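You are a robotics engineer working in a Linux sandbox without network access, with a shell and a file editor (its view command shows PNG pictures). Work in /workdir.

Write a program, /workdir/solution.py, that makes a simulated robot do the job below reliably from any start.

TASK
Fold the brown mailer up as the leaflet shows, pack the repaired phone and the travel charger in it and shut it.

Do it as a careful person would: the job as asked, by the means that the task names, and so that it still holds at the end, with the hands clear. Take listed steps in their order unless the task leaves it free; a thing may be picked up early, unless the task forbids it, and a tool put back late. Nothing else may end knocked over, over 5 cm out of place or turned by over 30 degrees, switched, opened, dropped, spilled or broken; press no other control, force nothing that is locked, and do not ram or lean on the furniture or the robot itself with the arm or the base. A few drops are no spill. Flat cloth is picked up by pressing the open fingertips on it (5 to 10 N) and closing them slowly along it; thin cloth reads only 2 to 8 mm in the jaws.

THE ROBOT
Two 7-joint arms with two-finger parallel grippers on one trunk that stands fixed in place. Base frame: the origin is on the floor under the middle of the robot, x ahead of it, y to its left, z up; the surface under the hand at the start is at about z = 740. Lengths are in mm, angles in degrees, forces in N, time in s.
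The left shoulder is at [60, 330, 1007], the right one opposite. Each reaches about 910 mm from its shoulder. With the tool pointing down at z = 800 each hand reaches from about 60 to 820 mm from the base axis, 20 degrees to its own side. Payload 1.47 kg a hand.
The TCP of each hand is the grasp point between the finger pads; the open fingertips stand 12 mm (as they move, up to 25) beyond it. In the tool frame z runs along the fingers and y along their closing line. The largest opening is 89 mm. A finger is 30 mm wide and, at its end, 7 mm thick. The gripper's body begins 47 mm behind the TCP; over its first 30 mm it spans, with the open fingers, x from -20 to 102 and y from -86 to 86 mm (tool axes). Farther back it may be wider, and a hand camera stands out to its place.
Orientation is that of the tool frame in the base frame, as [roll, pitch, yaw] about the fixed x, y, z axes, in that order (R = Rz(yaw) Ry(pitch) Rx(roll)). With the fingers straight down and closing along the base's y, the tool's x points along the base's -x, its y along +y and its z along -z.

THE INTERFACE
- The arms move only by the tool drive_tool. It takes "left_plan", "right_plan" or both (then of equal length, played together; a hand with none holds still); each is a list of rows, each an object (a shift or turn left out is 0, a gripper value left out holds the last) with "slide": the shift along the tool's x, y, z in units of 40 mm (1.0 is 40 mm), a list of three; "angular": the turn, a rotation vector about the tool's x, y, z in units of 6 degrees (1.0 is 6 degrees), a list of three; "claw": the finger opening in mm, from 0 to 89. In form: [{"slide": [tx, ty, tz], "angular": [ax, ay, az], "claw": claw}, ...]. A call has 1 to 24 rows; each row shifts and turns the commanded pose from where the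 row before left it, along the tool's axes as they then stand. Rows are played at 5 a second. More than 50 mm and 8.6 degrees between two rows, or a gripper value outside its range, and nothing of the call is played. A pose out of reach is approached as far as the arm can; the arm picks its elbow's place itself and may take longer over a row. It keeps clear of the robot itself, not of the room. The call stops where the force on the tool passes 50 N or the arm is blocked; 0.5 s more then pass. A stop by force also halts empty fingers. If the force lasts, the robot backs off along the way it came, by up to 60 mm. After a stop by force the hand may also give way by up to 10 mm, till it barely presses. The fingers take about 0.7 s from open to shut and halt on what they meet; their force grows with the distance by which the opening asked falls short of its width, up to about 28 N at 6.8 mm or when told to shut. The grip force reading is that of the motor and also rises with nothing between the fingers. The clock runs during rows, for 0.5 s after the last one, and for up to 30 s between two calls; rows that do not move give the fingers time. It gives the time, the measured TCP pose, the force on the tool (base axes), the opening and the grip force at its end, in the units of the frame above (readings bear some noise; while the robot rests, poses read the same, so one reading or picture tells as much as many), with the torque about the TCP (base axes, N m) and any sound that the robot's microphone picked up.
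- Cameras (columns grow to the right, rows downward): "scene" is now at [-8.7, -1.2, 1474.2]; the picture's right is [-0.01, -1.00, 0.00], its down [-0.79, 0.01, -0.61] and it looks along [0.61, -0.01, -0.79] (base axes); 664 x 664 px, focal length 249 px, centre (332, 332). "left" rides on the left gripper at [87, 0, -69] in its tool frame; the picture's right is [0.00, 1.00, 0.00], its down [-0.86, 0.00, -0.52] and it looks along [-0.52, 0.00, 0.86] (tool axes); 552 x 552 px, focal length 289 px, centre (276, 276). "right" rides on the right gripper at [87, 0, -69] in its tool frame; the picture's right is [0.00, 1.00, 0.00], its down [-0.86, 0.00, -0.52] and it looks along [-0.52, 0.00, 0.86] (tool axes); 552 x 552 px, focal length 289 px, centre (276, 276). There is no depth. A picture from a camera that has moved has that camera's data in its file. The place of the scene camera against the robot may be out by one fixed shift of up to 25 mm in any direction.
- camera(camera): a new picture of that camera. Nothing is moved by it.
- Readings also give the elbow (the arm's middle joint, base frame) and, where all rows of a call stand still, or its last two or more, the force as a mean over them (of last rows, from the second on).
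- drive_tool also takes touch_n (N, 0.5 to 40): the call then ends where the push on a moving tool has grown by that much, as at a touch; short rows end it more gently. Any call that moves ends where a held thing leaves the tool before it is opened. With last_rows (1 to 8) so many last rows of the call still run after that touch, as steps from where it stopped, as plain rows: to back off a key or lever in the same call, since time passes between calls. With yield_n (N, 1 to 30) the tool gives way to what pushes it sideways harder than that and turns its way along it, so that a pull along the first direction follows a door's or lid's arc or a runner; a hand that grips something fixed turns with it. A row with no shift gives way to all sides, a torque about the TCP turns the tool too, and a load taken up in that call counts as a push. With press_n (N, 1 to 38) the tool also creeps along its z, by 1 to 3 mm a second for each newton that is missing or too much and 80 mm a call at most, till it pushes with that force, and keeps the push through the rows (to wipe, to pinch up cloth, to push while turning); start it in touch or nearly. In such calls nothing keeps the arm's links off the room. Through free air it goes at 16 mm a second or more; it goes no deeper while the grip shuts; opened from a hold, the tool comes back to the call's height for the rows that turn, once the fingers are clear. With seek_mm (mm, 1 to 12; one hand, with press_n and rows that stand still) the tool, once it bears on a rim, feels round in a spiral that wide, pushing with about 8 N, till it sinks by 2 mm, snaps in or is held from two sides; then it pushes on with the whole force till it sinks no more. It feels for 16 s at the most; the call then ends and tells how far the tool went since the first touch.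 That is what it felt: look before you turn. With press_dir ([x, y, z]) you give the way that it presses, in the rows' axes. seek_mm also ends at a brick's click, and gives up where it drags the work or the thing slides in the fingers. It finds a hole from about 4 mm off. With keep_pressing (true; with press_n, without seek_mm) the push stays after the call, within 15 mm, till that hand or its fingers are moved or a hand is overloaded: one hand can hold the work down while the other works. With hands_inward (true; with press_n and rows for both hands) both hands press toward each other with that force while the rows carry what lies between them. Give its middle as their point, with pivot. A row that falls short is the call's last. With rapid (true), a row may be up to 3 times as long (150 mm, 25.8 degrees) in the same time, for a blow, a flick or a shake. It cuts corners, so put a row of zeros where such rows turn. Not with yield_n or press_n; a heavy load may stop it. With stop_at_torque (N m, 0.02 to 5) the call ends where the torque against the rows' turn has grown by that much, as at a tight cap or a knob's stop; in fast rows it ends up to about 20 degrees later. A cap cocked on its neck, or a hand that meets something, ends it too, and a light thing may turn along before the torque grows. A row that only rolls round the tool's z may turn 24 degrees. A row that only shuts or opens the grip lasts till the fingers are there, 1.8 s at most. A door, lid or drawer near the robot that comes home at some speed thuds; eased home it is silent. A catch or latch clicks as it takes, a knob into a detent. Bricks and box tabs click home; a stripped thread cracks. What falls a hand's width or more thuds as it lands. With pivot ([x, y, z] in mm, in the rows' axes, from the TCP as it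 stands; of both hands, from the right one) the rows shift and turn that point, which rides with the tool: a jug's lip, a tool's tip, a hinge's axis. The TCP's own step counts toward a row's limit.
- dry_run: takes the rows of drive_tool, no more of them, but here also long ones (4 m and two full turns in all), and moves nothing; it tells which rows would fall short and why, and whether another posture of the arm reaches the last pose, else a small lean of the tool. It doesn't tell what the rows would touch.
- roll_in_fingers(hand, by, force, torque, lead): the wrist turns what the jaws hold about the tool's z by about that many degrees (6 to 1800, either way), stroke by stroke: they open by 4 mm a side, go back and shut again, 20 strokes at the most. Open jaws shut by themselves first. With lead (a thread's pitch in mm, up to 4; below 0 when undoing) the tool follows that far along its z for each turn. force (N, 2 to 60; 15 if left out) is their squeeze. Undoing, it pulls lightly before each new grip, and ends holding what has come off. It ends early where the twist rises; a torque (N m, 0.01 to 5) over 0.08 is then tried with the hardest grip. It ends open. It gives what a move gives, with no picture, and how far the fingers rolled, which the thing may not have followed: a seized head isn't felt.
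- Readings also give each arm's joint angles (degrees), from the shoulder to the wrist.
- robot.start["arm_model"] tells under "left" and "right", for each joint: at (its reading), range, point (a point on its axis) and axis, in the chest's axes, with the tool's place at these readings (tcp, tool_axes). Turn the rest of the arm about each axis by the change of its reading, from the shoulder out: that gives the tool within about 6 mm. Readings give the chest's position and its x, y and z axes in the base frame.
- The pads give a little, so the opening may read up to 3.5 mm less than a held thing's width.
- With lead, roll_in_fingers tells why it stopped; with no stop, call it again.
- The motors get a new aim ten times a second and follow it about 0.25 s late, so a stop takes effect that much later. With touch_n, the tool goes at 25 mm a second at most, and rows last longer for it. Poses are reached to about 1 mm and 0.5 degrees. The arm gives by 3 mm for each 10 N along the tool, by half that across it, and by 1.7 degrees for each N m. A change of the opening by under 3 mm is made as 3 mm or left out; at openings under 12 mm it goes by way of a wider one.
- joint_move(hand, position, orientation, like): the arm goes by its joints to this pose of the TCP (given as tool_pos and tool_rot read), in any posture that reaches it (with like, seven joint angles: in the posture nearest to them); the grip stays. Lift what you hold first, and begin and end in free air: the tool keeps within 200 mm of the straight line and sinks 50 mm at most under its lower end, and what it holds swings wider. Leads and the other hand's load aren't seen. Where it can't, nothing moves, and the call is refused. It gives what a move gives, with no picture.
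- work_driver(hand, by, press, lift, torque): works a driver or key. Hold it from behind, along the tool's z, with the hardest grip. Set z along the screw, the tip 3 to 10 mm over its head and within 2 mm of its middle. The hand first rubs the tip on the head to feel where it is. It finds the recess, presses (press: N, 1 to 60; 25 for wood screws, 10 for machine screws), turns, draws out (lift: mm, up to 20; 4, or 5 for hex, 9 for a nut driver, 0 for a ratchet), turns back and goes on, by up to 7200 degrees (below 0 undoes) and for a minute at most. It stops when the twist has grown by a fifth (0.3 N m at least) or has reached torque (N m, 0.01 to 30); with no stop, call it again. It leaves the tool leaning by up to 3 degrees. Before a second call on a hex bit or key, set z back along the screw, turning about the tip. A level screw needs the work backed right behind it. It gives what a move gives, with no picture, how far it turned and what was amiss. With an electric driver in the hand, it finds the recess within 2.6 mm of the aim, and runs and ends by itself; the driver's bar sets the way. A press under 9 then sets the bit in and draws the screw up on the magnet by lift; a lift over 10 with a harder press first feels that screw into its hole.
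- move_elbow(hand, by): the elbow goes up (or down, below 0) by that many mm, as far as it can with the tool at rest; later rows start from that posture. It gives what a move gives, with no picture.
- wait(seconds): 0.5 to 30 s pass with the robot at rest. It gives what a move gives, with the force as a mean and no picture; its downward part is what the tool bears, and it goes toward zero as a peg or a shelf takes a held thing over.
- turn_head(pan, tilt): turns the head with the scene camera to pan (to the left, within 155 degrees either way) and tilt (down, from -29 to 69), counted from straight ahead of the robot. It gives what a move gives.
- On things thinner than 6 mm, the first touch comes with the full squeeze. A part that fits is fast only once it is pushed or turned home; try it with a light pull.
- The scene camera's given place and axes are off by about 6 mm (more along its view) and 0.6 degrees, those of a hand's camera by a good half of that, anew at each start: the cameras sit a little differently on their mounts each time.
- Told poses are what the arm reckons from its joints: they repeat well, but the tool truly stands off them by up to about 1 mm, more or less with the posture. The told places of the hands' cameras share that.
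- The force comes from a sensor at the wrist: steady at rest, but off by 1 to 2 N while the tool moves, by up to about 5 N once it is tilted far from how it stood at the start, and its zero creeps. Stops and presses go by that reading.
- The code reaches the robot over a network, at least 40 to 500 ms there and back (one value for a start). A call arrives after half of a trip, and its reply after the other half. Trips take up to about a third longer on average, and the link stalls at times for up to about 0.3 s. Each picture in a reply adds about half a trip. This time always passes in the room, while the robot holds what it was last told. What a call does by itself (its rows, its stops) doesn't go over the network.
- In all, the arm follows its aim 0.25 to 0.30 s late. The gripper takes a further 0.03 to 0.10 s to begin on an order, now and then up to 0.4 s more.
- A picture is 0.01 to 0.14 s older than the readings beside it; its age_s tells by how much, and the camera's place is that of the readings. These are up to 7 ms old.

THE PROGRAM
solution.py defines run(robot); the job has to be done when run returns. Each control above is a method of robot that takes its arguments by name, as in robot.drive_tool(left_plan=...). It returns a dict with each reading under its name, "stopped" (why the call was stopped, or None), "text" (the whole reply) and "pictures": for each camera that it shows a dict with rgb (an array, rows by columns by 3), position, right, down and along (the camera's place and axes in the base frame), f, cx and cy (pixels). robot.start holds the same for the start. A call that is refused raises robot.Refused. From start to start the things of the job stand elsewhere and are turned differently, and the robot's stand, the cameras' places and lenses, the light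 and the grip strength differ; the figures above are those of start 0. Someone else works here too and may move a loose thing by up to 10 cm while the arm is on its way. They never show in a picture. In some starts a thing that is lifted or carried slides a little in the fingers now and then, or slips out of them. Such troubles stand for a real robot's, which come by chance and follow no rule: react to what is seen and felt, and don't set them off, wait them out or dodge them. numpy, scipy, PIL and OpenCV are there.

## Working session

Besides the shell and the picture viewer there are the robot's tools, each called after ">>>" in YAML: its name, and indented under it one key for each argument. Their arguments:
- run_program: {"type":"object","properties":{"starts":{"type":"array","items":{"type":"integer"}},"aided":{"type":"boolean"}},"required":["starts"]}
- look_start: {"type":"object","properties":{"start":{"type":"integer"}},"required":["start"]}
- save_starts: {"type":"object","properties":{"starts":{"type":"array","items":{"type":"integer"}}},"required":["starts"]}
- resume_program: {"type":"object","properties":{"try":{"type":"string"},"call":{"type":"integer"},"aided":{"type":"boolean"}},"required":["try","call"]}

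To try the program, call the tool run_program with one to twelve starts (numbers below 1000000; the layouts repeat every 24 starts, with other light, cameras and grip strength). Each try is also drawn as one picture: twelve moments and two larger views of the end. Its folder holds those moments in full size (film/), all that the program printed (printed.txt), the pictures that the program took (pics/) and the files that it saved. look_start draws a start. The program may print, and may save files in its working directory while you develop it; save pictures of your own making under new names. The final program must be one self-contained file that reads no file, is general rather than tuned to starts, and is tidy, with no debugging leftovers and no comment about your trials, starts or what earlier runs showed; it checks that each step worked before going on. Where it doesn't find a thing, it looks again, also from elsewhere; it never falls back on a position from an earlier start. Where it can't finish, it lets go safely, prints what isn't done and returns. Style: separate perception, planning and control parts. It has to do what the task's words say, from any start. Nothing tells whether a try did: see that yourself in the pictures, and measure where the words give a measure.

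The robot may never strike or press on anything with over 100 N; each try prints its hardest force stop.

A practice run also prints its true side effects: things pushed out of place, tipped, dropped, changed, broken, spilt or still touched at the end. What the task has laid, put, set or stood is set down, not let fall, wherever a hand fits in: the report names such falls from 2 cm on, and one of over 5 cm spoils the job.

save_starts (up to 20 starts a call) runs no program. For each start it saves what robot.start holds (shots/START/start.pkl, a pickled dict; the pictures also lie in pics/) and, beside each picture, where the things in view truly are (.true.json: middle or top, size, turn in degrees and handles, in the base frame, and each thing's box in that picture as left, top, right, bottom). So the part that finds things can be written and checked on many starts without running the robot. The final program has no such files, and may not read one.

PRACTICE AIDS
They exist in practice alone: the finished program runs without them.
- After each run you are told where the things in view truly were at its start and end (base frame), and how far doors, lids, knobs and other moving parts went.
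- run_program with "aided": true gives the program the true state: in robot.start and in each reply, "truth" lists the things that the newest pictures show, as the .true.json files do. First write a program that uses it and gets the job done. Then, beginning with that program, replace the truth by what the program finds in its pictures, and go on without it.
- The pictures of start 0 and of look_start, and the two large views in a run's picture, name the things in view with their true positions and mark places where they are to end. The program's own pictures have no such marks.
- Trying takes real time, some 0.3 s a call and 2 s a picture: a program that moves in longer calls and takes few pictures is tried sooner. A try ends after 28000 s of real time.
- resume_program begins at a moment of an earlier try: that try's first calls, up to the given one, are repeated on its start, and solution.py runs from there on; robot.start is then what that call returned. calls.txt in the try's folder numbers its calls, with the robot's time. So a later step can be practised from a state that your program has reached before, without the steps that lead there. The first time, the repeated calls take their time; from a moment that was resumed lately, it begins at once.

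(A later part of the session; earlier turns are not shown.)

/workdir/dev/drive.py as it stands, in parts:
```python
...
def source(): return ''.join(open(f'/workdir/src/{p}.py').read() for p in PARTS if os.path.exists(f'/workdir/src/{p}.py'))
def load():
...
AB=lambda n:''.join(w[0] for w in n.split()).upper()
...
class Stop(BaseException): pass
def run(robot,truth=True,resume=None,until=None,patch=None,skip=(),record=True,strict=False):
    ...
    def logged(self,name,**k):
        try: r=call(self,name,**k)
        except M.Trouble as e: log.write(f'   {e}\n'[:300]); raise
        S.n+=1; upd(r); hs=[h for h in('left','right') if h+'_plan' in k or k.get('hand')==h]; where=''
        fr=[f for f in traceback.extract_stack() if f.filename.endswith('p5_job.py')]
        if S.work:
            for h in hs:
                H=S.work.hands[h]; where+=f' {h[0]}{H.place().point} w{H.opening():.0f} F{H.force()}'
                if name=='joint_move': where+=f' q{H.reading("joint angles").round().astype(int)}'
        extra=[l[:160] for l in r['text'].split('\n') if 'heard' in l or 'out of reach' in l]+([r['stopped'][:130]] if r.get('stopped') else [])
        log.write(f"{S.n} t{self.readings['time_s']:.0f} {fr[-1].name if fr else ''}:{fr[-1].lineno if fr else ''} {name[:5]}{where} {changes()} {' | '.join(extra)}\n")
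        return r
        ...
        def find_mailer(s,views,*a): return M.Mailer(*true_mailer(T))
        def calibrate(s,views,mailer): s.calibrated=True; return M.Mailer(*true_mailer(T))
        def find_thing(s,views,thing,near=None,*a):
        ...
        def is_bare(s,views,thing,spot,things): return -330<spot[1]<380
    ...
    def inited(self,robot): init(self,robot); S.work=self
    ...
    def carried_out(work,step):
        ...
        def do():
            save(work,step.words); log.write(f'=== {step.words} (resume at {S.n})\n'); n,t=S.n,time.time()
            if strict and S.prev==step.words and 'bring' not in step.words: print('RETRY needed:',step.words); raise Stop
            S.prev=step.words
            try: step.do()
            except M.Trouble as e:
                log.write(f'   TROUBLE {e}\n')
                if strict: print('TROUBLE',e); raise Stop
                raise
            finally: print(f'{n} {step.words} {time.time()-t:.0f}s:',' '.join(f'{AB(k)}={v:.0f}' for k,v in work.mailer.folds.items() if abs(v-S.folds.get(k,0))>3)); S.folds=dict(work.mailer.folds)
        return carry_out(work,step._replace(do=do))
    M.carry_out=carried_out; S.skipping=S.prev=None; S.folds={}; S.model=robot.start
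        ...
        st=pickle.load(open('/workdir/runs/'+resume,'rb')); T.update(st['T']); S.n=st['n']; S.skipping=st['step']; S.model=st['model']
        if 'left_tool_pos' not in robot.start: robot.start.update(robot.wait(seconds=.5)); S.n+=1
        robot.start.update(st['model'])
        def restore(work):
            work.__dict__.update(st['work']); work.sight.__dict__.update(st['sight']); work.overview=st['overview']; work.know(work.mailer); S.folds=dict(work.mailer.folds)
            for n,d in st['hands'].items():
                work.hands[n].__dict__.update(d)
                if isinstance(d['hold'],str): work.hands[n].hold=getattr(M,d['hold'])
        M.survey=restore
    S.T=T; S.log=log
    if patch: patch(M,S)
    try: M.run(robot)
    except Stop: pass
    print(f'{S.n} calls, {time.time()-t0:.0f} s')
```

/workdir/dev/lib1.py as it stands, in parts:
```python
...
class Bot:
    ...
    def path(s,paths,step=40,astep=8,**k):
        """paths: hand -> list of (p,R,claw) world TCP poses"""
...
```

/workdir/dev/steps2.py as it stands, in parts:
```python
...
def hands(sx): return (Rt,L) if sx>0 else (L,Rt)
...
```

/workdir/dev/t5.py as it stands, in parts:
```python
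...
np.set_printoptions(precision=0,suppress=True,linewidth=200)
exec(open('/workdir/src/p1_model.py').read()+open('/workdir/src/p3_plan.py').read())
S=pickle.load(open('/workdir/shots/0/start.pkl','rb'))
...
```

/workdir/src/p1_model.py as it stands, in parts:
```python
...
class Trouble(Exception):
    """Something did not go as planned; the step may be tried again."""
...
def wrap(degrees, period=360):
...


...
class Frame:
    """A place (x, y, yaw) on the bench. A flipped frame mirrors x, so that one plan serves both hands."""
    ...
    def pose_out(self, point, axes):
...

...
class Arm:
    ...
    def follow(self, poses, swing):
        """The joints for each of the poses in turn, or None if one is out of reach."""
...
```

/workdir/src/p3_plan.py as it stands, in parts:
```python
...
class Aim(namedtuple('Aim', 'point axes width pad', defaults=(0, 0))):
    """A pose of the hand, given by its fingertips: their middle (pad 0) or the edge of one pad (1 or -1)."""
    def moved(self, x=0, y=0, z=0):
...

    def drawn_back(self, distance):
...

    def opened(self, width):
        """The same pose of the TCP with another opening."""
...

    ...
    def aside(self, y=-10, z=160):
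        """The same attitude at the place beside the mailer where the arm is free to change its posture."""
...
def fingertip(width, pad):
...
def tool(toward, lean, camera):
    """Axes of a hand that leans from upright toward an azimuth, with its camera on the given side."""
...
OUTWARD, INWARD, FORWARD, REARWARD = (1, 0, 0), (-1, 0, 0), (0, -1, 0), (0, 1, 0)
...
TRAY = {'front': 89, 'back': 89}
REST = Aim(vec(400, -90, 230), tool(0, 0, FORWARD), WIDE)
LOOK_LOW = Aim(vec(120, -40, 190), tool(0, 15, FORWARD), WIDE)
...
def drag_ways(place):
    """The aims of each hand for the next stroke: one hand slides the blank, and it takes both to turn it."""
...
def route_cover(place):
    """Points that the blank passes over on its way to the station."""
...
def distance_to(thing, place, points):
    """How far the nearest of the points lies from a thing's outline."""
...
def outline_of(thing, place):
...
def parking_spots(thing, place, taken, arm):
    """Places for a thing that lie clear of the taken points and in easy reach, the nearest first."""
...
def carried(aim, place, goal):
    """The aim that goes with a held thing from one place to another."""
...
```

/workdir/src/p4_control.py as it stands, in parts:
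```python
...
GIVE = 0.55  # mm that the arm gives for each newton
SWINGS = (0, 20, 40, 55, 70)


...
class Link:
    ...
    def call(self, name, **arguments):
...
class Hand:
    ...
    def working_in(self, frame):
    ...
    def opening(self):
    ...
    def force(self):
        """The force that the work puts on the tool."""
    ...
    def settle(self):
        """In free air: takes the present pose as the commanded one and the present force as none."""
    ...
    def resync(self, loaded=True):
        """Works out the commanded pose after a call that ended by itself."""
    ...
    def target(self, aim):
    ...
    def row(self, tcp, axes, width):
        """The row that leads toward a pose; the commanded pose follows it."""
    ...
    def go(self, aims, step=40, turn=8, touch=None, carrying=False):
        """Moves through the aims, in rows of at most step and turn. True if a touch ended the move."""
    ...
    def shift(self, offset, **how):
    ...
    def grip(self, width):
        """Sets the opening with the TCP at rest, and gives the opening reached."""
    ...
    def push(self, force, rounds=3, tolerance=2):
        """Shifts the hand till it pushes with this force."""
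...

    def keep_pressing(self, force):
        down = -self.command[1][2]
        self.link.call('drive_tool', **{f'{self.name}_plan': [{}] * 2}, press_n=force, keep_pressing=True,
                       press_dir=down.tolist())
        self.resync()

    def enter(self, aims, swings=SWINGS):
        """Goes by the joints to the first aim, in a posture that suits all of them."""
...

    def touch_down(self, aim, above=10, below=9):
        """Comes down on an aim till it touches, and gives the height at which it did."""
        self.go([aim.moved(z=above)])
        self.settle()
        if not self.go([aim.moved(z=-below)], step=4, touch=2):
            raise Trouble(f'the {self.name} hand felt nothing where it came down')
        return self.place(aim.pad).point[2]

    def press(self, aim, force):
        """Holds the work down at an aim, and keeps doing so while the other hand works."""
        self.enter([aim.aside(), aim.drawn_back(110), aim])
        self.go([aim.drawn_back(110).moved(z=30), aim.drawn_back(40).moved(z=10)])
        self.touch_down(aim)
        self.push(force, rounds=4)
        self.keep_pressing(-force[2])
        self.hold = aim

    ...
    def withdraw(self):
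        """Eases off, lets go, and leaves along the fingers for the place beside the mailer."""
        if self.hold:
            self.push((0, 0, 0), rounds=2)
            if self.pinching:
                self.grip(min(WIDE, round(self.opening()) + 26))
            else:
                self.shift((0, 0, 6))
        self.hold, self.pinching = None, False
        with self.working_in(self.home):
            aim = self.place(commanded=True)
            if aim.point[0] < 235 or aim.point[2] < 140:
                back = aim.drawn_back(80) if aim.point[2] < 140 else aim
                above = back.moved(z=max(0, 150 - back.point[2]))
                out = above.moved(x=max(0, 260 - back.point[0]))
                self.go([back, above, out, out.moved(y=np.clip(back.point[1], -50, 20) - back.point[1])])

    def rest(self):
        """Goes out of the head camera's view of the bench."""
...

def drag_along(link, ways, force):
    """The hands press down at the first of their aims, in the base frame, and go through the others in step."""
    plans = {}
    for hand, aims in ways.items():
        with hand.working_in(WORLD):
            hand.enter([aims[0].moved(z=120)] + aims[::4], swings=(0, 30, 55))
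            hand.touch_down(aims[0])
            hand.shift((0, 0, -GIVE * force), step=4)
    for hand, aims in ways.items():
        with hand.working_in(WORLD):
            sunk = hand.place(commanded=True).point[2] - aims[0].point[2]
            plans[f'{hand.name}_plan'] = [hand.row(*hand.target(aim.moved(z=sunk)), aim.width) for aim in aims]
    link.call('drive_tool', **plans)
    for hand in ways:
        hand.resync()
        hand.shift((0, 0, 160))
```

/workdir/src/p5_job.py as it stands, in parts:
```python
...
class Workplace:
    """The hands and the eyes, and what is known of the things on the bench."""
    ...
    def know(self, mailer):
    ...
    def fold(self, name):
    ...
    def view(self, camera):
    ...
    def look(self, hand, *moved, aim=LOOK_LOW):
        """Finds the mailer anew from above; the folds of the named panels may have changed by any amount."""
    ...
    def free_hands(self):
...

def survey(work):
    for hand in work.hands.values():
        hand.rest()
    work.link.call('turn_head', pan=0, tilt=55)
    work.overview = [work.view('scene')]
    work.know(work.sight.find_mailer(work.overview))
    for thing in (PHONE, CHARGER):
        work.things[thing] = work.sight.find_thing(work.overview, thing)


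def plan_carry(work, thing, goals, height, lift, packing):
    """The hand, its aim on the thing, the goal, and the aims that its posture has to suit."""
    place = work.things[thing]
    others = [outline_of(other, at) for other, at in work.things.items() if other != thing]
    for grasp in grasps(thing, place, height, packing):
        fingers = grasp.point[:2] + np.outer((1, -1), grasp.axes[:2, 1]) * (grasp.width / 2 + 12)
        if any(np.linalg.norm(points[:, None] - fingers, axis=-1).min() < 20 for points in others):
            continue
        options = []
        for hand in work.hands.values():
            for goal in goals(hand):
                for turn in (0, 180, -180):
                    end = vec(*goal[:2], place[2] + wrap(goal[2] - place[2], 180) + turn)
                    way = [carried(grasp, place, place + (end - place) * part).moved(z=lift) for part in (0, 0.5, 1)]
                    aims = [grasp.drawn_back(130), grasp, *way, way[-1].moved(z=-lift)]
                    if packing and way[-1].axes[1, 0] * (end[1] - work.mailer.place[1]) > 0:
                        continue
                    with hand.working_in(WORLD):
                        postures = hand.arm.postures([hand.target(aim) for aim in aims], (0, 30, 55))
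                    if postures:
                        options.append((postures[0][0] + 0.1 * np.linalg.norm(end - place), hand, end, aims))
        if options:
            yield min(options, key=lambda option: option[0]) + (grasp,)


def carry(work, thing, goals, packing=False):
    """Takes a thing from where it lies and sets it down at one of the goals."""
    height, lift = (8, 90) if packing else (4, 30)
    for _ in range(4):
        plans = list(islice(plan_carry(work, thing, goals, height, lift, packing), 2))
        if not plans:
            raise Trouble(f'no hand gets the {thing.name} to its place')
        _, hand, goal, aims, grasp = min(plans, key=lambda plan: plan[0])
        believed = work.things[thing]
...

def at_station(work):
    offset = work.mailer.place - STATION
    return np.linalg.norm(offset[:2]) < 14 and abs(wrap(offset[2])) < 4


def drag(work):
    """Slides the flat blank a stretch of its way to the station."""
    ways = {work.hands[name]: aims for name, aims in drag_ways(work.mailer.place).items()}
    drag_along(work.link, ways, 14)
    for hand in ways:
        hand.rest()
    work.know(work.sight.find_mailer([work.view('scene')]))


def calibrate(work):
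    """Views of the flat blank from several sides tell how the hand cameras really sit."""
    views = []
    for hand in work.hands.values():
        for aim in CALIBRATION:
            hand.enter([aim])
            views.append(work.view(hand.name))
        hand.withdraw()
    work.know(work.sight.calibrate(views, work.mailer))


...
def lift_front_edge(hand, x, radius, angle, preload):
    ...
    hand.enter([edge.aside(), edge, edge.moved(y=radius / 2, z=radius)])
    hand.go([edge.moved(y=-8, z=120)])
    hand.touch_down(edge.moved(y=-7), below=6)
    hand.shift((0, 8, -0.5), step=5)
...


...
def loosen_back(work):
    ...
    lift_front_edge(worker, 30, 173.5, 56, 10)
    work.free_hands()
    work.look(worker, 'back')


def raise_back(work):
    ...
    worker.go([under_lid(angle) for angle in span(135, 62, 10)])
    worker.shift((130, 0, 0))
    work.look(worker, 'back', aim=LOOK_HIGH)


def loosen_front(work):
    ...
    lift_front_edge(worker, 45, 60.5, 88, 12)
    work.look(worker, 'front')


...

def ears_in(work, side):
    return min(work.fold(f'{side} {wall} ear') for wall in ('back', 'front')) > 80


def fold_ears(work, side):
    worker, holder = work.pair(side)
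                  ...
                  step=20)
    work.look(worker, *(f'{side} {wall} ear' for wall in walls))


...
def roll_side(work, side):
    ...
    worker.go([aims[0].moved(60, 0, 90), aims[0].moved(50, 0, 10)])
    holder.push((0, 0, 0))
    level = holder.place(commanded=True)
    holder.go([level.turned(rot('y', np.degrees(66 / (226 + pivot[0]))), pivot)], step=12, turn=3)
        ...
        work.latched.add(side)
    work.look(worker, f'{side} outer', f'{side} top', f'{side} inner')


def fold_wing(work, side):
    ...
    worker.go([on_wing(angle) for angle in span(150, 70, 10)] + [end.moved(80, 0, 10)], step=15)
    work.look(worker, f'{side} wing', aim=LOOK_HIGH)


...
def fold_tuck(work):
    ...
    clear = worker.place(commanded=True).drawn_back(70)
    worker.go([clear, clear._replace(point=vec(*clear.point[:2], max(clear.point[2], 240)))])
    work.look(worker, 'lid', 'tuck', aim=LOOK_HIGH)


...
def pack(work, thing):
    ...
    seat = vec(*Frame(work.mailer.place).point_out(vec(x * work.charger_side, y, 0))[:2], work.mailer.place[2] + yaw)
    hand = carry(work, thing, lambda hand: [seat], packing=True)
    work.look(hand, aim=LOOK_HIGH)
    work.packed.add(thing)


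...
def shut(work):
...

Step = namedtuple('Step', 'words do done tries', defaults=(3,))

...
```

```bash
cd /workdir; python3 - <<'EOF'
p=open('src/p5_job.py').read()
# --- survey / carry
old=p[p.index("def survey(work):"):p.index("def plan_carry(")]
new='''def survey(work):
    """Finds the loose things, and the mailer while it is flat, with the hands out of the view."""
    work.free_hands()
    for hand in work.hands.values():
        hand.rest()
    work.overview = [work.view('scene')]
    if not work.sight.calibrated:
        work.know(work.sight.find_mailer(work.overview))
    work.things = {thing: work.sight.find_thing(work.overview, thing)
                   for thing in (PHONE, CHARGER) if thing not in work.packed}


'''
p=p.replace(old,new)
old=p[p.index("def carry(work, thing"):p.index("def at_station(work):")]
new='''def take(work, thing, goals, height, lift, packing):
    """Grips a thing, aiming anew as the hand comes near. Gives the hand, its aim and the goal."""
    plans = list(islice(plan_carry(work, thing, goals, height, lift, packing), 2))
    if not plans:
        raise Trouble(f'no hand gets the {thing.name} to its place')
    _, hand, goal, aims, grasp = min(plans, key=lambda plan: plan[0])
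    with hand.working_in(WORLD):
        hand.enter([aim.opened(WIDE) for aim in aims], CARRY_SWINGS)
        for distance in (45, 0):
            believed = work.things[thing]
            place = work.things[thing] = work.sight.find_thing([work.view(hand.name)], thing, believed)
            if np.linalg.norm(place - believed) > 35:
                raise Trouble(f'the {thing.name} has been moved')
            grasp = carried(grasp, believed, place)
            hand.settle()
            if hand.go([grasp.opened(min(WIDE, grasp.width + 28)).drawn_back(distance)], touch=not distance and 4):
                raise Trouble(f'the fingers came down on the {thing.name}')
        hand.hold, hand.pinching = grasp, True
        if abs(hand.grip(0) - grasp.width + 1) > 4:
            raise Trouble(f'the fingers missed the {thing.name}')
    return hand, grasp, goal


def carry(work, thing, goals, packing=False):
    """Takes a thing from where it lies and sets it down at one of the goals."""
    height, lift = (8, 90) if packing else (4, 30)
    hand, grasp, goal = take(work, thing, goals, height, lift, packing)
    place = work.things[thing]
    with hand.working_in(WORLD):
        held = grasp.opened(0)
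        way = [carried(held, place, place + (goal - place) * part).moved(z=lift) for part in (0, 0.5, 1)]
        try:
            hand.go(way, step=25, carrying=True)
            hand.touch_down(way[-1].moved(z=CARD * packing - lift), above=14, below=8)
        finally:
            hand.grip(grasp.width + (5 if packing else 16))
            hand.hold, hand.pinching = None, False
            hand.go([hand.place(commanded=True).drawn_back(150)])


def in_the_way(work):
    """The things that lie on the blank's route or too far off to be taken upright."""
    cover = route_cover(work.mailer.place)
    return [thing for thing, place in work.things.items() if distance_to(thing, place, cover) < 25
            or min(np.linalg.norm(place[:2] - hand.arm.shoulder[:2]) for hand in work.hands.values()) > 640]


def park(work, thing):
    """Lays a thing aside, in easy reach, where the bench is bare."""
    taken = np.vstack([route_cover(work.mailer.place)]
                      + [outline_of(other, at) for other, at in work.things.items() if other != thing])

    @cache
    def spots(hand):
        bare = (spot for spot in parking_spots(thing, work.things[thing], taken, hand.arm)
                if work.sight.is_bare(work.overview, thing, spot, work.things))
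        return list(islice(bare, 2))

    carry(work, thing, spots)


'''
p=p.replace(old,new)
p=p.replace("(0, 30, 55)","CARRY_SWINGS")
old=p[p.index("def drag(work):"):p.index("def calibrate(work):")]
new='''def bring_to_station(work):
    """Clears the blank's route, or else slides it a stretch of its way."""
    for thing in in_the_way(work):
        return park(work, thing)
    drag_along(work.link, {work.hands[name]: aims for name, aims in drag_ways(work.mailer.place).items()}, 14)


'''
p=p.replace(old,new)
p=p.replace("    return np.linalg.norm(offset[:2]) < 14 and abs(wrap(offset[2])) < 4","    return np.linalg.norm(offset[:2]) < 14 and abs(wrap(offset[2])) < 4 and not in_the_way(work)")
# closing looks move to the step table
for s in ["    work.look(worker, 'back')\n","    work.look(worker, 'front')\n","    work.look(worker, *(f'{side} {wall} ear' for wall in walls))\n",
 "    work.look(worker, f'{side} outer', f'{side} top', f'{side} inner')\n","    work.look(worker, f'{side} wing', aim=LOOK_HIGH)\n"]:
    assert s in p; p=p.replace(s,'')
p=p.replace("    worker.shift((130, 0, 0))\n    work.look(worker, 'back', aim=LOOK_HIGH)\n","    worker.shift((130, 0, 0))\n")
p=p.replace("240)))])\n    work.look(worker, 'lid', 'tuck', aim=LOOK_HIGH)\n","240)))])\n")
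p=p.replace("    work.free_hands()\n    work.look(worker, 'lid', aim=LOOK_HIGH)\n","    work.free_hands()\n")
p=p.replace("""    work.free_hands()
    work.look(work.hands['right'], aim=LOOK_HIGH)
    if not work.packed:""","""    survey(work)
    if not work.packed:""")
p=p.replace("""    hand = carry(work, thing, lambda hand: [seat], packing=True)
    work.look(hand, aim=LOOK_HIGH)
""","""    carry(work, thing, lambda hand: [seat], packing=True)
""")
old=p[p.index("Step = namedtuple"):]
new='''Step = namedtuple('Step', 'words do check done tries', defaults=(3,))


def steps(work):
    def looking(side, *panels, aim=LOOK_LOW):
        return partial(work.look, work.hands[side], *panels, aim=aim)

    def folded(angle, *panels):
        return lambda: all(work.fold(panel) > angle for panel in panels)

    yield Step('find the mailer, the phone and the charger', partial(work.link.call, 'turn_head', pan=0, tilt=55),
               partial(survey, work), lambda: work.things)
    yield Step('bring the mailer to the hands', partial(bring_to_station, work), partial(survey, work),
               partial(at_station, work), 18)
    yield Step('measure the mailer', partial(calibrate, work), work.free_hands, lambda: work.sight.calibrated)
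    yield Step('loosen the back wall', partial(loosen_back, work), looking('right', 'back'), folded(10, 'back'))
    yield Step('raise the back wall', partial(raise_back, work), looking('right', 'back', aim=LOOK_HIGH),
               folded(74, 'back'))
    yield Step('loosen the front wall', partial(loosen_front, work), looking('right', 'front'), folded(36, 'front'))
    yield Step('raise the front wall', partial(raise_front, work), looking('right', 'front'), folded(76, 'front'))
    for side in SIDES:
        ears = f'{side} back ear', f'{side} front ear'
        yield Step(f'fold the {side} ears in', partial(fold_ears, work, side), looking(side, *ears), folded(80, *ears))
    yield Step('set the front wall upright', partial(straighten_front, work), looking('left', 'front'),
               folded(82, 'front'))
    for side in SIDES:
        yield Step(f'roll the {side} wall in', partial(roll_side, work, side),
                   looking(side, f'{side} outer', f'{side} top', f'{side} inner'),
                   lambda side=side: side in work.latched)
    for side in reversed(SIDES):
        yield Step(f'fold the {side} wing in', partial(fold_wing, work, side),
                   looking(side, f'{side} wing', aim=LOOK_HIGH), folded(84, f'{side} wing'))
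    yield Step('fold the tuck flap', partial(fold_tuck, work), looking('right', 'lid', 'tuck', aim=LOOK_HIGH),
               folded(76, 'tuck'))
    for thing in (PHONE, CHARGER):
        yield Step(f'pack the {thing.name}', partial(pack, work, thing), looking('right', aim=LOOK_HIGH),
                   lambda thing=thing: thing in work.packed, 6)
    yield Step('shut the lid', partial(shut, work), looking('left', 'lid', aim=LOOK_HIGH), partial(is_shut, work))


def attempt(action, words):
    try:
        action()
        return True
    except Trouble as trouble:
        print(f'Trouble while trying to {words}: {trouble}.')
        return False


def carry_out(work, step):
    """Does a step, and does it again while a look at the result shows that it is not done."""
    for _ in range(step.tries):
        if step.done():
            return True
        if not attempt(step.do, step.words):
            attempt(work.free_hands, 'let go')
        attempt(step.check, 'look')
    return step.done()


def run(robot):
    work = Workplace(robot)
    todo = list(steps(work))
    while todo and carry_out(work, todo[0]):
        todo.pop(0)
    attempt(work.free_hands, 'let go')
    print('Not done: ' + '; '.join(step.words for step in todo) + '.' if todo else 'The mailer is packed and shut.')
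'''
p=p.replace(old,new)
p=p.replace('''def ears_in(work, side):
    return min(work.fold(f'{side} {wall} ear') for wall in ('back', 'front')) > 80


''','')
open('src/p5_job.py','w').write(p)
p=open('src/p4_control.py').read()
p=p.replace("SWINGS = (0, 20, 40, 55, 70)\n","SWINGS, CARRY_SWINGS = (0, 20, 40, 55, 70), (0, 30, 55)  # how far the elbow may swing outward\n").replace("swings=(0, 30, 55)","CARRY_SWINGS")
p=p.replace("""        with self.working_in(self.home):
            self.enter([REST])""","""        with self.working_in(self.home):
            if np.linalg.norm(self.place().point - REST.point) > 10:
                self.enter([REST])""")
open('src/p4_control.py','w').write(p)
p=open('dev/drive.py').read()
p=p.replace("""        def restore(work):
""","""        def restore(work,robot):
            inited(work,robot)
""").replace("M.survey=restore","M.Workplace.__init__=restore")
p=p.replace("""                if strict: print('TROUBLE',e); raise Stop
                raise
            finally: print(f'{n} {step.words} {time.time()-t:.0f}s:',' '.join(f'{AB(k)}={v:.0f}' for k,v in work.mailer.folds.items() if abs(v-S.folds.get(k,0))>3)); S.folds=dict(work.mailer.folds)
        return carry_out(work,step._replace(do=do))""","""                if strict and 'moved' not in str(e): print(n,'TROUBLE',e); raise Stop
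                raise
        def check():
            try: step.check()
            finally:
                if 'bring' not in step.words or step.done(): print(f'{S.start} {step.words}:',' '.join(f'{AB(k)}={v:.0f}' for k,v in work.mailer.folds.items() if abs(v-S.folds.get(k,0))>3)); S.folds=dict(work.mailer.folds)
        return carry_out(work,step._replace(do=do,check=check))""").replace("n,t=S.n,time.time()\n","n=S.start=S.n\n")
open('dev/drive.py','w').write(p)
EOF
cd dev; python3 -c "import drive; drive.load()"
```

```text
(no output)
```

>>> run_program:
  starts: [2]
  aided: true

```text
start 2: the program ran to its end; ended at 758 s after 329 calls; force stops 0; side effects: none; picture: runs/061_start2/film.png
truly, at the start (base frame, mm): brown mailer middle [570.0, 177.0, 741.0], turned 158.0 degrees; repaired phone middle [485.0, -219.0, 748.0], turned -79.0 degrees; brown mailer inside top [568.0, 173.0, 743.0], turned 158.0 degrees; travel charger middle [681.0, -76.0, 750.0], turned -15.0 degrees; brown mailer right front ear middle [490.0, 301.0, 741.0], turned to -0.0 degrees (shut 90.0, open 0.0); brown mailer right wall top middle [418.0, 237.0, 741.0], turned to 0.0 degrees (shut 90.0, open 0.0); brown mailer right outer wall middle [450.0, 224.0, 741.0], turned to -0.0 degrees (shut 90.0, open 0.0); brown mailer right inner wall middle [387.0, 249.0, 741.0], turned to 0.0 degrees (shut 90.0, open 0.0); brown mailer front wall middle [602.0, 258.0, 741.0], turned to 0.0 degrees (shut 90.0, open 0.0); brown mailer right back ear middle [427.0, 141.0, 741.0], turned to 0.0 degrees (shut 90.0, open 0.0); brown mailer back wall middle [538.0, 96.0, 741.0], turned to -0.0 degrees (shut 90.0, open 0.0); brown mailer right lid wing middle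 [404.0, 56.0, 741.0], turned to 0.0 degrees (shut 90.0, open 0.0); brown mailer left front ear middle [713.0, 213.0, 741.0], turned to -0.0 degrees (shut 90.0, open 0.0); brown mailer tuck flap middle [476.0, -59.0, 741.0], turned to -0.0 degrees (shut 90.0, open 0.0); brown mailer left outer wall middle [690.0, 130.0, 741.0], turned to -0.0 degrees (shut 90.0, open 0.0); brown mailer lid middle [506.0, 17.0, 741.0], turned to -0.0 degrees (shut 90.0, open 0.0)
truly, at the end (base frame, mm): brown mailer middle [417.0, 117.0, 742.0], turned -152.0 degrees; repaired phone middle [620.0, -220.0, 748.0], turned -79.0 degrees; brown mailer inside top [419.0, 113.0, 743.0], turned -152.0 degrees; travel charger middle [661.0, -319.0, 750.0], turned -15.0 degrees; brown mailer left front ear middle [482.0, 249.0, 742.0], turned to 0.2 degrees (shut 90.0, open 0.0); brown mailer front wall middle [376.0, 193.0, 742.0], turned to -0.0 degrees (shut 90.0, open 0.0); key sheet middle [533.0, 600.0, 756.0], turned -93.0 degrees; camera module middle [601.0, 564.0, 758.0], turned -90.0 degrees; brown mailer right front ear middle [271.0, 136.0, 742.0], turned to 0.1 degrees (shut 90.0, open 0.0); brown mailer left outer wall middle [531.0, 178.0, 742.0], turned to 0.0 degrees (shut 90.0, open 0.0); brown mailer left wall top middle [561.0, 194.0, 742.0], turned to -0.0 degrees (shut 90.0, open 0.0); brown mailer left inner wall middle [590.0, 210.0, 742.0], turned to -0.0 degrees (shut 90.0, open 0.0); shield can middle [601.0, 612.0, 754.0], turned -86.0 degrees; brown mailer right lid wing middle [403.0, -87.0, 742.0], turned to 0.1 degrees (shut 90.0, open 0.0); display module middle [533.0, 692.0, 755.0], turned -87.0 degrees; brown mailer tuck flap middle [537.0, -107.0,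 742.0], turned to 0.1 degrees (shut 90.0, open 0.0)
truly, parts that move: brown mailer right front ear turns from 90 (shut) to 0 (open) degrees: -0 at the start, -0 to 0.1 on the way, 0.1 at the end; brown mailer right wall top turns from 90 (shut) to 0 (open) degrees: 0 at the start, 0 to 0 on the way, -0 at the end; brown mailer right outer wall turns from 90 (shut) to 0 (open) degrees: -0 at the start, -0 to -0 on the way, 0 at the end; brown mailer right inner wall turns from 90 (shut) to 0 (open) degrees: 0 at the start, 0 to 0 on the way, -0 at the end; brown mailer front wall turns from 90 (shut) to 0 (open) degrees: 0 at the start, 0 to 0.1 on the way, -0 at the end; brown mailer right back ear turns from 90 (shut) to 0 (open) degrees: 0 at the start, 0 to 0.1 on the way, 0.1 at the end; brown mailer back wall turns from 90 (shut) to 0 (open) degrees: -0 at the start, -0 to -0 on the way, -0 at the end; brown mailer right lid wing turns from 90 (shut) to 0 (open) degrees: 0 at the start, 0 to 0.1 on the way, 0.1 at the end
0 find the mailer, the phone and the charger: 
Not done: bring the mailer to the hands; measure the mailer; loosen the back wall; raise the back wall; loosen the front wall; raise the front wall; fold the right ears in; fold the left ears in; set the front wall upright; roll the right wall in; roll the left wall in; fold the left wing in; fold the right wing in; fold the tuck flap; pack the phone; pack the charger; shut the lid.
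329 calls, 760 s
```

```bash
cd /workdir; grep "find_mailer" runs/061_start2/log.txt | awk '{print $4,$5,$6,$7}' | tr '\n' ' '; echo; grep -n "===" runs/061_start2/log.txt | sed -n 7,9p; n=$(grep -n "===" runs/061_start2/log.txt | sed -n 7p | cut -d: -f1); sed -n "$n,+20p" runs/061_start2/log.txt | cut -c1-190
```

```text
[570. 177. 158.] (0.0s) [570. 177. 158.] (0.0s) [570. 177. 158.] (0.0s) [494. 150. 161.] (0.0s) [ 396. 117. -180.] [ 480. 148. -180.] [ 407. 116. -166.] [ 471. 151. -167.] [ 423. 122. -154.] [ 417. 118. -154.] [ 417. 117. -154.] [ 416. 117. -153.] [ 416. 117. -153.] [ 416. 117. -153.] [ 417. 117. -153.] [ 416. 116. -153.] [ 416. 117. -152.] [ 417. 117. -152.] [ 417. 117. -152.] 
107:=== bring the mailer to the hands (resume at 78)
131:=== bring the mailer to the hands (resume at 98)
146:=== bring the mailer to the hands (resume at 109)
=== bring the mailer to the hands (resume at 78)
79 t166 bring_to_station:165 drive r[ 359.9 -399.8  217.7] w0 F[ 0.  -0.1 -0.2] box=(0,0,0) 
80 t170 bring_to_station:165 joint r[462.1 -56.8 123.1] w0 F[ 0.  -0.1 -0.1] q[-34  26  74 119 -30  57  56]  
81 t172 bring_to_station:165 drive r[461.2 -55.9  11.8] w0 F[ 0.1  0.4 -0.1]  
82 t173 bring_to_station:165 drive r[461.6 -57.2   2.8] w0 F[-0.3 -0.3  0.6] box=(-1,0,0) stopped in row 4 (right hand): the force on the tool changed by as much as was asked; the commanded 
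83 t174 bring_to_station:165 drive r[462.  -57.    2.4] w0 F[-4.3 -5.5 15.3]  
84 t176 bring_to_station:165 drive l[359.2 399.8 218.3] w0 F[-0.3  0.2  0. ]  
85 t180 bring_to_station:165 joint l[496.4 234.  122.9] w0 F[-0.2  0.4  0.2] q[-71  26  88 128 -32  56  36] box=(-1,-1,0) 
86 t183 bring_to_station:165 drive l[496.4 234.7  12.6] w0 F[ 0.  -0.3 -0.2]  
87 t184 bring_to_station:165 drive l[497.1 234.6   2.8] w0 F[-0.3  0.1  0.8]  stopped in row 5 (left hand): the force on the tool changed by as much as was asked; the commanded pose now lies
88 t185 bring_to_station:165 drive l[497.1 234.6   2.4] w0 F[-7.   3.1 17.9]  
89 t190 bring_to_station:165 drive l[-106.1  -41.     2.6] w0 F[ 6.2 -7.6 23.5] r[-125.3  128.6    2.2] w0 F[0.5 0.2 0.1] box=(71,31,13) 
90 t191 bring_to_station:165 drive r[-125.7  129.5  162.2] w0 F[ 0.3  0.3 -0.2]  
91 t194 bring_to_station:165 drive l[-114.   -39.   154.7] w0 F[0.2 0.  0. ] box=(73,32,14) 
92 t197 free_hands:53 drive r[261.   21.3 160.7] w0 F[ 0.9 -0.4  0.2]  
93 t199 free_hands:53 drive l[262.7 -54.3 154.2] w0 F[-0.1  1.   0.1]  
94 t200 survey:62 drive r[260.4  21.4 173.9] w89 F[ 0.1 -0.3  0. ]  
95 t204 survey:62 joint r[399.9 -89.7 229.5] w89 F[-0.  -0.3  0.2] q[-116   68  128  140  -47   95 -146]  
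96 t206 survey:62 drive l[262.6 -54.3 166.5] w89 F[0.1 0.1 0.1]  
97 t211 survey:62 joint l[399.6 -90.  230.6] w89 F[-0.1  0.1  0.2] q[-116   68  128  140  -47   95 -146]  
98 t211 view:28 camer  
```

```bash
cd /workdir; grep -h -A2 -E "\] (pressed|rim) " runs/05[0-6]*/printed.txt | cut -c1-150 | head -20; n=$(grep -n "===" runs/061_start2/log.txt | sed -n 14p | cut -d: -f1); sed -n "$n,+14p" runs/061_start2/log.txt | cut -c1-190 | tail -8
```

```text
[26] pressed r[ 40.2 -56.7  28.4] F[ 2.3 -3.6 14. ] box[-2. -1.] 0  
CP 30
[35] wing l[-129.9   42.2  120.9] F[0.3 2.8 0.3]   LIW=98 RLW=88 BW=91 L=8 LLW=25
--
[11] rim r[94.7 -5.  69.9] F[0.3 0.1 1.4] box[-1.  0.] 0  
[12] rim r[94.3 -4.5 69. ] F[ 0.7 -0.  11.7] box[-1.  0.] 0  
CP 12
Traceback (most recent call last):
216 t491 bring_to_station:165 joint l[377.9 194.5 122.7] w0 F[0.  0.  0.3] q[-96  34 121 147 -34  57  50] box=(-1,0,0) 
217 t492 bring_to_station:165 drive l[377.6 194.1  12.4] w0 F[0.3 0.  0.3]  
218 t494 bring_to_station:165 drive l[377.8 193.5   2.8] w0 F[-0.2  0.1  0.9]  stopped in row 5 (left hand): the force on the tool changed by as much as was asked; the commanded pose now lie
219 t495 bring_to_station:165 drive l[378.  193.2   2.1] w0 F[-12.    8.3  36.3]  
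220 t499 bring_to_station:165 drive l[  0.8 -85.    2.2] w0 F[  1.8 -10.1  32.1] r[-131.1  173.3    2.8] w0 F[1.1 0.3 1.3]  
221 t502 bring_to_station:165 drive r[-131.7  173.8  161.6] w0 F[ 0.1  0.  -0.6]  
222 t504 bring_to_station:165 drive l[ -3.8 -87.9 154.9] w0 F[-0.5  0.1  0.1] box=(0,0,0) 
223 t507 free_hands:53 drive r[260.8  21.4 160.1] w0 F[ 0.5 -0.  -0.2]  
```

```bash
cd /workdir; python3 - <<'EOF'
p=open('src/p4_control.py').read()
old=p[p.index("def drag_along("):]
new='''def drag_along(link, ways, force):
    """The hands press down at the first of their aims, in the base frame, and go through the others in step."""
    plans = {}
    for hand, aims in ways.items():
        with hand.working_in(WORLD):
            hand.enter([aims[0].moved(z=100)] + aims[::4], CARRY_SWINGS)
            hand.touch_down(aims[0])
            hand.command = hand.target(aims[0])
            plans[f'{hand.name}_plan'] = [hand.row(*hand.target(aim), aim.width) for aim in aims[:1] * 5 + aims]
    link.call('drive_tool', **plans, press_n=force)
    for hand in ways:
        hand.resync()
        hand.shift((0, 0, 160))
'''
p=p.replace(old,new)
p=p.replace("""                self.enter([REST])""","""                self.enter([REST.opened(self.width)], swings=(30, 55))""")
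p=p.replace("np.linalg.norm(self.place().point - REST.point) > 10","np.linalg.norm(self.place().point - REST.point) > 25")
p=p.replace("""    def keep_pressing(self""","""    def ease(self):
        self.push((0, 0, 0))
        self.resync()

    def keep_pressing(self""")
p=p.replace("            self.push((0, 0, 0), rounds=2)\n","            self.ease()\n")
p=p.replace("""            if self.pinching:
                self.grip(min(WIDE, round(self.opening()) + 26))
            else:
                self.shift((0, 0, 6))
""","""            if self.pinching:
                self.grip(min(WIDE, round(self.opening()) + 26))
            else:
                self.shift((0, 0, 6))
""")
open('src/p4_control.py','w').write(p)
p=open('src/p3_plan.py').read()
p=p.replace("REST = Aim(vec(400, -90, 230), tool(0, 0, FORWARD), WIDE)","REST = Aim(vec(390, -90, 220), tool(0, 0, REARWARD), WIDE)")
open('src/p3_plan.py','w').write(p)
p=open('src/p5_job.py').read()
p=p.replace("    holder.push((0, 0, 0))\n","    holder.ease()\n")
p=p.replace("""    work.free_hands()
    for hand in work.hands.values():
        hand.rest()""","""    for hand in work.hands.values():
        if hand.hold or work.sight.calibrated:
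            hand.withdraw()
        hand.rest()""")
open('src/p5_job.py','w').write(p)
p=open('dev/drive.py').read()
p=p.replace("""        log.write(f"{S.n} t""","""            for h,H in S.work.hands.items():
                if h not in hs and H.hold: where+=f' [{h[0]}F{H.force().round().astype(int)}]'
        log.write(f"{S.n} t""")
p=p.replace("""extra=[l[:160] for l in r['text'].split('\\n') if 'heard' in l or 'out of reach' in l]+([r['stopped'][:130]] if r.get('stopped') else [])""",
"""extra=[l[:160] for l in r['text'].split('\\n') if 'heard' in l or 'out of reach' in l]+(['touch' if 'as was asked' in r['stopped'] else r['stopped'][:130]] if r.get('stopped') else [])""")
open('dev/drive.py','w').write(p)
EOF
ls runs/061_start2/state*; grep -A3 "last call\|===" runs/061_start2/log.txt | sed -n 1,3p >/dev/null; grep "===" runs/061_start2/log.txt | head -6
cat > dev/rs.sh <<'EOF'
#!/bin/bash
# writes a dev solution.py: rs.sh "<arguments of drive.run>"
cat > /workdir/solution.py <<EOT
import sys; sys.path.insert(0,'/workdir/dev')
import drive
def run(robot): drive.run(robot,$1)
EOT
EOF
chmod +x dev/rs.sh
```

```text
runs/061_start2/state_0.pkl
runs/061_start2/state_109.pkl
runs/061_start2/state_129.pkl
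runs/061_start2/state_149.pkl
runs/061_start2/state_169.pkl
runs/061_start2/state_189.pkl
runs/061_start2/state_209.pkl
runs/061_start2/state_22.pkl
runs/061_start2/state_229.pkl
runs/061_start2/state_249.pkl
runs/061_start2/state_269.pkl
runs/061_start2/state_289.pkl
runs/061_start2/state_309.pkl
runs/061_start2/state_36.pkl
runs/061_start2/state_47.pkl
runs/061_start2/state_67.pkl
runs/061_start2/state_7.pkl
runs/061_start2/state_78.pkl
runs/061_start2/state_98.pkl
=== find the mailer, the phone and the charger (resume at 0)
=== bring the mailer to the hands (resume at 7)
=== bring the mailer to the hands (resume at 22)
=== bring the mailer to the hands (resume at 36)
=== bring the mailer to the hands (resume at 47)
=== bring the mailer to the hands (resume at 67)
```

```bash
cd /workdir; dev/rs.sh "strict=True"
```

```text
(no output)
```

>>> run_program:
  starts: [12]
  aided: true

```text
start 12: the program crashed; ended at 0 s after 0 calls; force stops 0; side effects: none; picture: runs/062_start12/film.png
truly, at the start (base frame, mm): brown mailer middle [623.0, 78.0, 741.0], turned 29.0 degrees; repaired phone middle [699.0, -265.0, 748.0], turned -5.0 degrees; brown mailer inside top [621.0, 82.0, 743.0], turned 29.0 degrees; travel charger middle [714.0, -73.0, 750.0], turned -22.0 degrees; brown mailer back wall middle [580.0, 154.0, 741.0], turned to -0.0 degrees (shut 90.0, open 0.0); brown mailer lid middle [538.0, 228.0, 741.0], turned to -0.0 degrees (shut 90.0, open 0.0); brown mailer right back ear middle [686.0, 212.0, 741.0], turned to 0.0 degrees (shut 90.0, open 0.0); brown mailer right lid wing middle [634.0, 283.0, 741.0], turned to 0.0 degrees (shut 90.0, open 0.0); brown mailer tuck flap middle [498.0, 300.0, 741.0], turned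 to -0.0 degrees (shut 90.0, open 0.0); brown mailer left lid wing middle [443.0, 175.0, 741.0], turned to 0.0 degrees (shut 90.0, open 0.0); brown mailer left back ear middle [477.0, 94.0, 741.0], turned to 0.0 degrees (shut 90.0, open 0.0); brown mailer right outer wall middle [736.0, 141.0, 741.0], turned to -0.0 degrees (shut 90.0, open 0.0); brown mailer right wall top middle [765.0, 158.0, 741.0], turned to 0.0 degrees (shut 90.0, open 0.0); brown mailer left outer wall middle [511.0, 15.0, 741.0], turned to -0.0 degrees (shut 90.0, open 0.0); brown mailer front wall middle [666.0, 3.0, 741.0], turned to 0.0 degrees (shut 90.0, open 0.0); brown mailer right inner wall middle [794.0, 174.0, 741.0], turned to 0.0 degrees (shut 90.0, open 0.0)
truly, at the end (base frame, mm): brown mailer middle [623.0, 78.0, 741.0], turned 29.0 degrees; repaired phone middle [699.0, -265.0, 748.0], turned -5.0 degrees; brown mailer inside top [621.0, 82.0, 743.0], turned 29.0 degrees; travel charger middle [714.0, -73.0, 750.0], turned -22.0 degrees; brown mailer back wall middle [580.0, 154.0, 741.0], turned to -0.0 degrees (shut 90.0, open 0.0); brown mailer lid middle [538.0, 228.0, 741.0], turned to -0.0 degrees (shut 90.0, open 0.0); brown mailer right back ear middle [686.0, 212.0, 741.0], turned to 0.0 degrees (shut 90.0, open 0.0); brown mailer right lid wing middle [634.0, 283.0, 741.0], turned to 0.0 degrees (shut 90.0, open 0.0); brown mailer tuck flap middle [498.0, 300.0, 741.0], turned to -0.0 degrees (shut 90.0, open 0.0); brown mailer left lid wing middle [443.0, 175.0, 741.0], turned to 0.0 degrees (shut 90.0, open 0.0); brown mailer left back ear middle [477.0, 94.0, 741.0], turned to 0.0 degrees (shut 90.0, open 0.0); brown mailer right outer wall middle [736.0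, 141.0, 741.0], turned to -0.0 degrees (shut 90.0, open 0.0); brown mailer right wall top middle [765.0, 158.0, 741.0], turned to 0.0 degrees (shut 90.0, open 0.0); brown mailer left outer wall middle [511.0, 15.0, 741.0], turned to -0.0 degrees (shut 90.0, open 0.0); brown mailer front wall middle [666.0, 3.0, 741.0], turned to 0.0 degrees (shut 90.0, open 0.0); brown mailer right inner wall middle [794.0, 174.0, 741.0], turned to 0.0 degrees (shut 90.0, open 0.0)
truly, parts that move: brown mailer back wall turns from 90 (shut) to 0 (open) degrees: -0 at the start, -0 to -0 on the way, -0 at the end; brown mailer lid turns from 90 (shut) to 0 (open) degrees: -0 at the start, -0 to -0 on the way, -0 at the end; brown mailer right back ear turns from 90 (shut) to 0 (open) degrees: 0 at the start, 0 to 0 on the way, 0 at the end; brown mailer right lid wing turns from 90 (shut) to 0 (open) degrees: 0 at the start, 0 to 0 on the way, 0 at the end; brown mailer tuck flap turns from 90 (shut) to 0 (open) degrees: -0 at the start, -0 to -0 on the way, -0 at the end; brown mailer left lid wing turns from 90 (shut) to 0 (open) degrees: 0 at the start, 0 to 0 on the way, 0 at the end; brown mailer left back ear turns from 90 (shut) to 0 (open) degrees: 0 at the start, 0 to 0 on the way, 0 at the end; brown mailer right outer wall turns from 90 (shut) to 0 (open) degrees: -0 at the start, -0 to -0 on the way, -0 at the end
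Traceback (most recent call last):
  File "solution.py", line 2, in <module>
    import drive
  File "/workdir/dev/drive.py", line 43
    for h,H in S.work.hands.items():
IndentationError: unexpected indent
```

```bash
cd /workdir; python3 - <<'EOF'
p=open('dev/drive.py').read()
p=p.replace("""            for h,H in S.work.hands.items():
                if h not in hs and H.hold: where+=f' [{h[0]}F{H.force().round().astype(int)}]'
        log.write(f"{S.n} t""","""        log.write(f"{S.n} t""")
p=p.replace("""        extra=[l""","""            for h,H in S.work.hands.items():
                if h not in hs and H.hold: where+=f' [{h[0]}F{H.force().round().astype(int)}]'
        extra=[l""")
open('dev/drive.py','w').write(p)
EOF
cat > dev/smoke.py <<'EOF'
"""Runs every step once on a mock robot, to catch slips of the pen."""
import drive,pickle,sys,os,builtins,dis,types,numpy as np
from scipy.spatial.transform import Rotation as Ro
os.chdir('/tmp'); M=drive.load()
def names(c):
    for i in dis.get_instructions(c):
        if i.opname=='LOAD_GLOBAL': yield i.argval
    for k in c.co_consts:
        if isinstance(k,types.CodeType): yield from names(k)
used=set(names(compile(drive.source(),'x','exec')))
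print('undefined:',[n for n in used if n not in M.__dict__ and not hasattr(builtins,n)])
if len(sys.argv)>1: sys.exit()
class Robot:
    class Refused(Exception): pass
    def __init__(s): s.start=pickle.load(open('/workdir/shots/0/start.pkl','rb')); s.r=dict(s.start); s.n=0; s.held=2.7
    def reply(s,stopped=None): s.n+=1; s.r={**s.r,'stopped':stopped,'text':''}; return s.r
    def drive_tool(s,touch_n=None,**k):
        s.r=dict(s.r)
        for h in('left','right'):
            p,R=np.array(s.r[h+'_tool_pos']),Ro.from_euler('xyz',s.r[h+'_tool_rot'],degrees=True); rows=k.get(h+'_plan',[]); assert len(rows)<=24
            for row in rows:
                d=np.array(row.get('slide',[0,0,0]))*40; assert np.linalg.norm(d)<=50
                p=p+R.apply(d); R=R*Ro.from_rotvec(np.array(row.get('angular',[0,0,0]))*6,degrees=True)
                if 'claw' in row: assert 0<=row['claw']<=89; s.r[h+'_grip_width']=row['claw'] or s.held
            s.r[h+'_tool_pos'],s.r[h+'_tool_rot']=p,R.as_euler('xyz',degrees=True)
        return s.reply('as was asked' if touch_n and touch_n<=2 else None)
    def joint_move(s,hand,position,orientation,like): s.r={**s.r,hand+'_tool_pos':position,hand+'_tool_rot':orientation}; return s.reply()
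    def camera(s,camera): return s.reply()
    def wait(s,seconds): return s.reply()
    def turn_head(s,pan,tilt): return s.reply()
class Sight:
    calibrated=False
    def __getattr__(s,n):
        if n=='find_thing': return lambda v,t,near=None,*a: M.vec(*{'phone':(600,-220,30),'charger':(520,-300,10)}[t.name]) if near is None else near
        if n=='is_bare': return lambda *a:True
        if n in('held_thing','packed_thing'): return lambda v,t,near,*a:near
        def f(*a,**k): s.calibrated|=n=='calibrate'; return w.mailer
        return f
M.Sight=Sight; M.View=lambda *a:a
r=Robot(); w=M.Workplace(r); w.know(M.Mailer(M.vec(500,130,20),{}))
for st in M.steps(w):
    n=r.n; r.held=49 if 'phone' in st.words else 52 if 'charger' in st.words else 45 if 'bring' in st.words else 2.7
    for f in(st.do,st.check,st.done):
        try: f()
        except M.Trouble as e: print('  trouble in',st.words,':',e)
    F=dict(w.mailer.folds)
    for key,d in {'loosen the back':{'back':28},'raise the back':{'back':82},'loosen the front':{'front':50},'raise the front':{'front':84},'tuck':{'lid':-40,'tuck':84}}.items():
        if key in st.words: F.update(d)
    if 'roll' in st.words: w.latched.add(st.words.split()[2])
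    w.know(M.Mailer(M.vec(455,3,-89),F) if 'find' not in st.words else w.mailer); print(r.n-n,end=' ')
print('=',r.n)
EOF
cd dev; python3 smoke.py
```

```text
undefined: ['View', 'Sight']
4 8 16   trouble in loosen the back wall : the left arm does not get into a posture for its next move
4 50 35 13 32 33 13 44 43 27 28 21 22 19 29 = 441
```

```bash
cd /workdir/dev; cat > t8.py <<'EOF'
import drive,pickle,numpy as np
M=drive.load(); S=pickle.load(open('/workdir/shots/0/start.pkl','rb'))
for h in('left','right'):
  arm=M.Arm(S,h); F=M.Frame((455,3,-89),h=='left'); a=M.HOLD_BACK
  P=[F.pose_out(a.point-a.axes@M.fingertip(a.width,a.pad),a.axes) for a in(a.aside(),a.drawn_back(110),a)]
  for sw in (0,20,40):
    p=arm.follow(P,sw); print(h,sw,None if p is None else p.round().astype(int).tolist())
EOF
python3 t8.py; grep -n "def loosen_back" -A3 ../src/p5_job.py | tail -2; grep -n "def calibrate" -A10 ../src/p5_job.py | tail -8
```

```text
left 0 None
left 20 None
left 40 None
right 0 None
right 20 None
right 40 None
208-    worker, holder = work.pair('right')
209-    work.hold_down(holder, HOLD_BACK, (0, -7, -34))
172-    for hand in work.hands.values():
173-        for aim in CALIBRATION:
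174-            hand.enter([aim])
175-            views.append(work.view(hand.name))
176-        hand.withdraw()
177-    work.know(work.sight.calibrate(views, work.mailer))
178-
179-
```

```bash
cd /workdir; python3 - <<'EOF'
p=open('src/p4_control.py').read()
p=p.replace("""        self.enter([aim.aside(), aim.drawn_back(110), aim])
        self.go([aim.drawn_back(110).moved(z=30), aim.drawn_back(40).moved(z=10)])
        self.touch_down(aim)
""","""        above = aim._replace(point=vec(*aim.point[:2], 110))
        self.enter([aim.aside(), above, aim])
        self.touch_down(aim, by=[above])
""")
p=p.replace('''    def touch_down(self, aim, above=10, below=9):
        """Comes down on an aim till it touches, and gives the height at which it did."""
        self.go([aim.moved(z=above)])''','''    def touch_down(self, aim, by=(), above=10, below=9):
        """Comes down on an aim, by way of others, till it touches, and gives the height at which it did."""
        self.go([*by, aim.moved(z=above)])''')
open('src/p4_control.py','w').write(p)
p=open('src/p5_job.py').read()
p=p.replace("""    hand.go([edge.moved(y=-8, z=120)])
    hand.touch_down(edge.moved(y=-7), below=6)""","""    hand.touch_down(edge.moved(y=-7), by=[edge.moved(y=-8, z=110)], below=6)""")
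open('src/p5_job.py','w').write(p)
EOF
cd dev; python3 smoke.py
```

```text
undefined: ['View', 'Sight']
4 8 16 34 48 33 13 31 32 13 44 43 27 28 21 22 19 28 = 464
```

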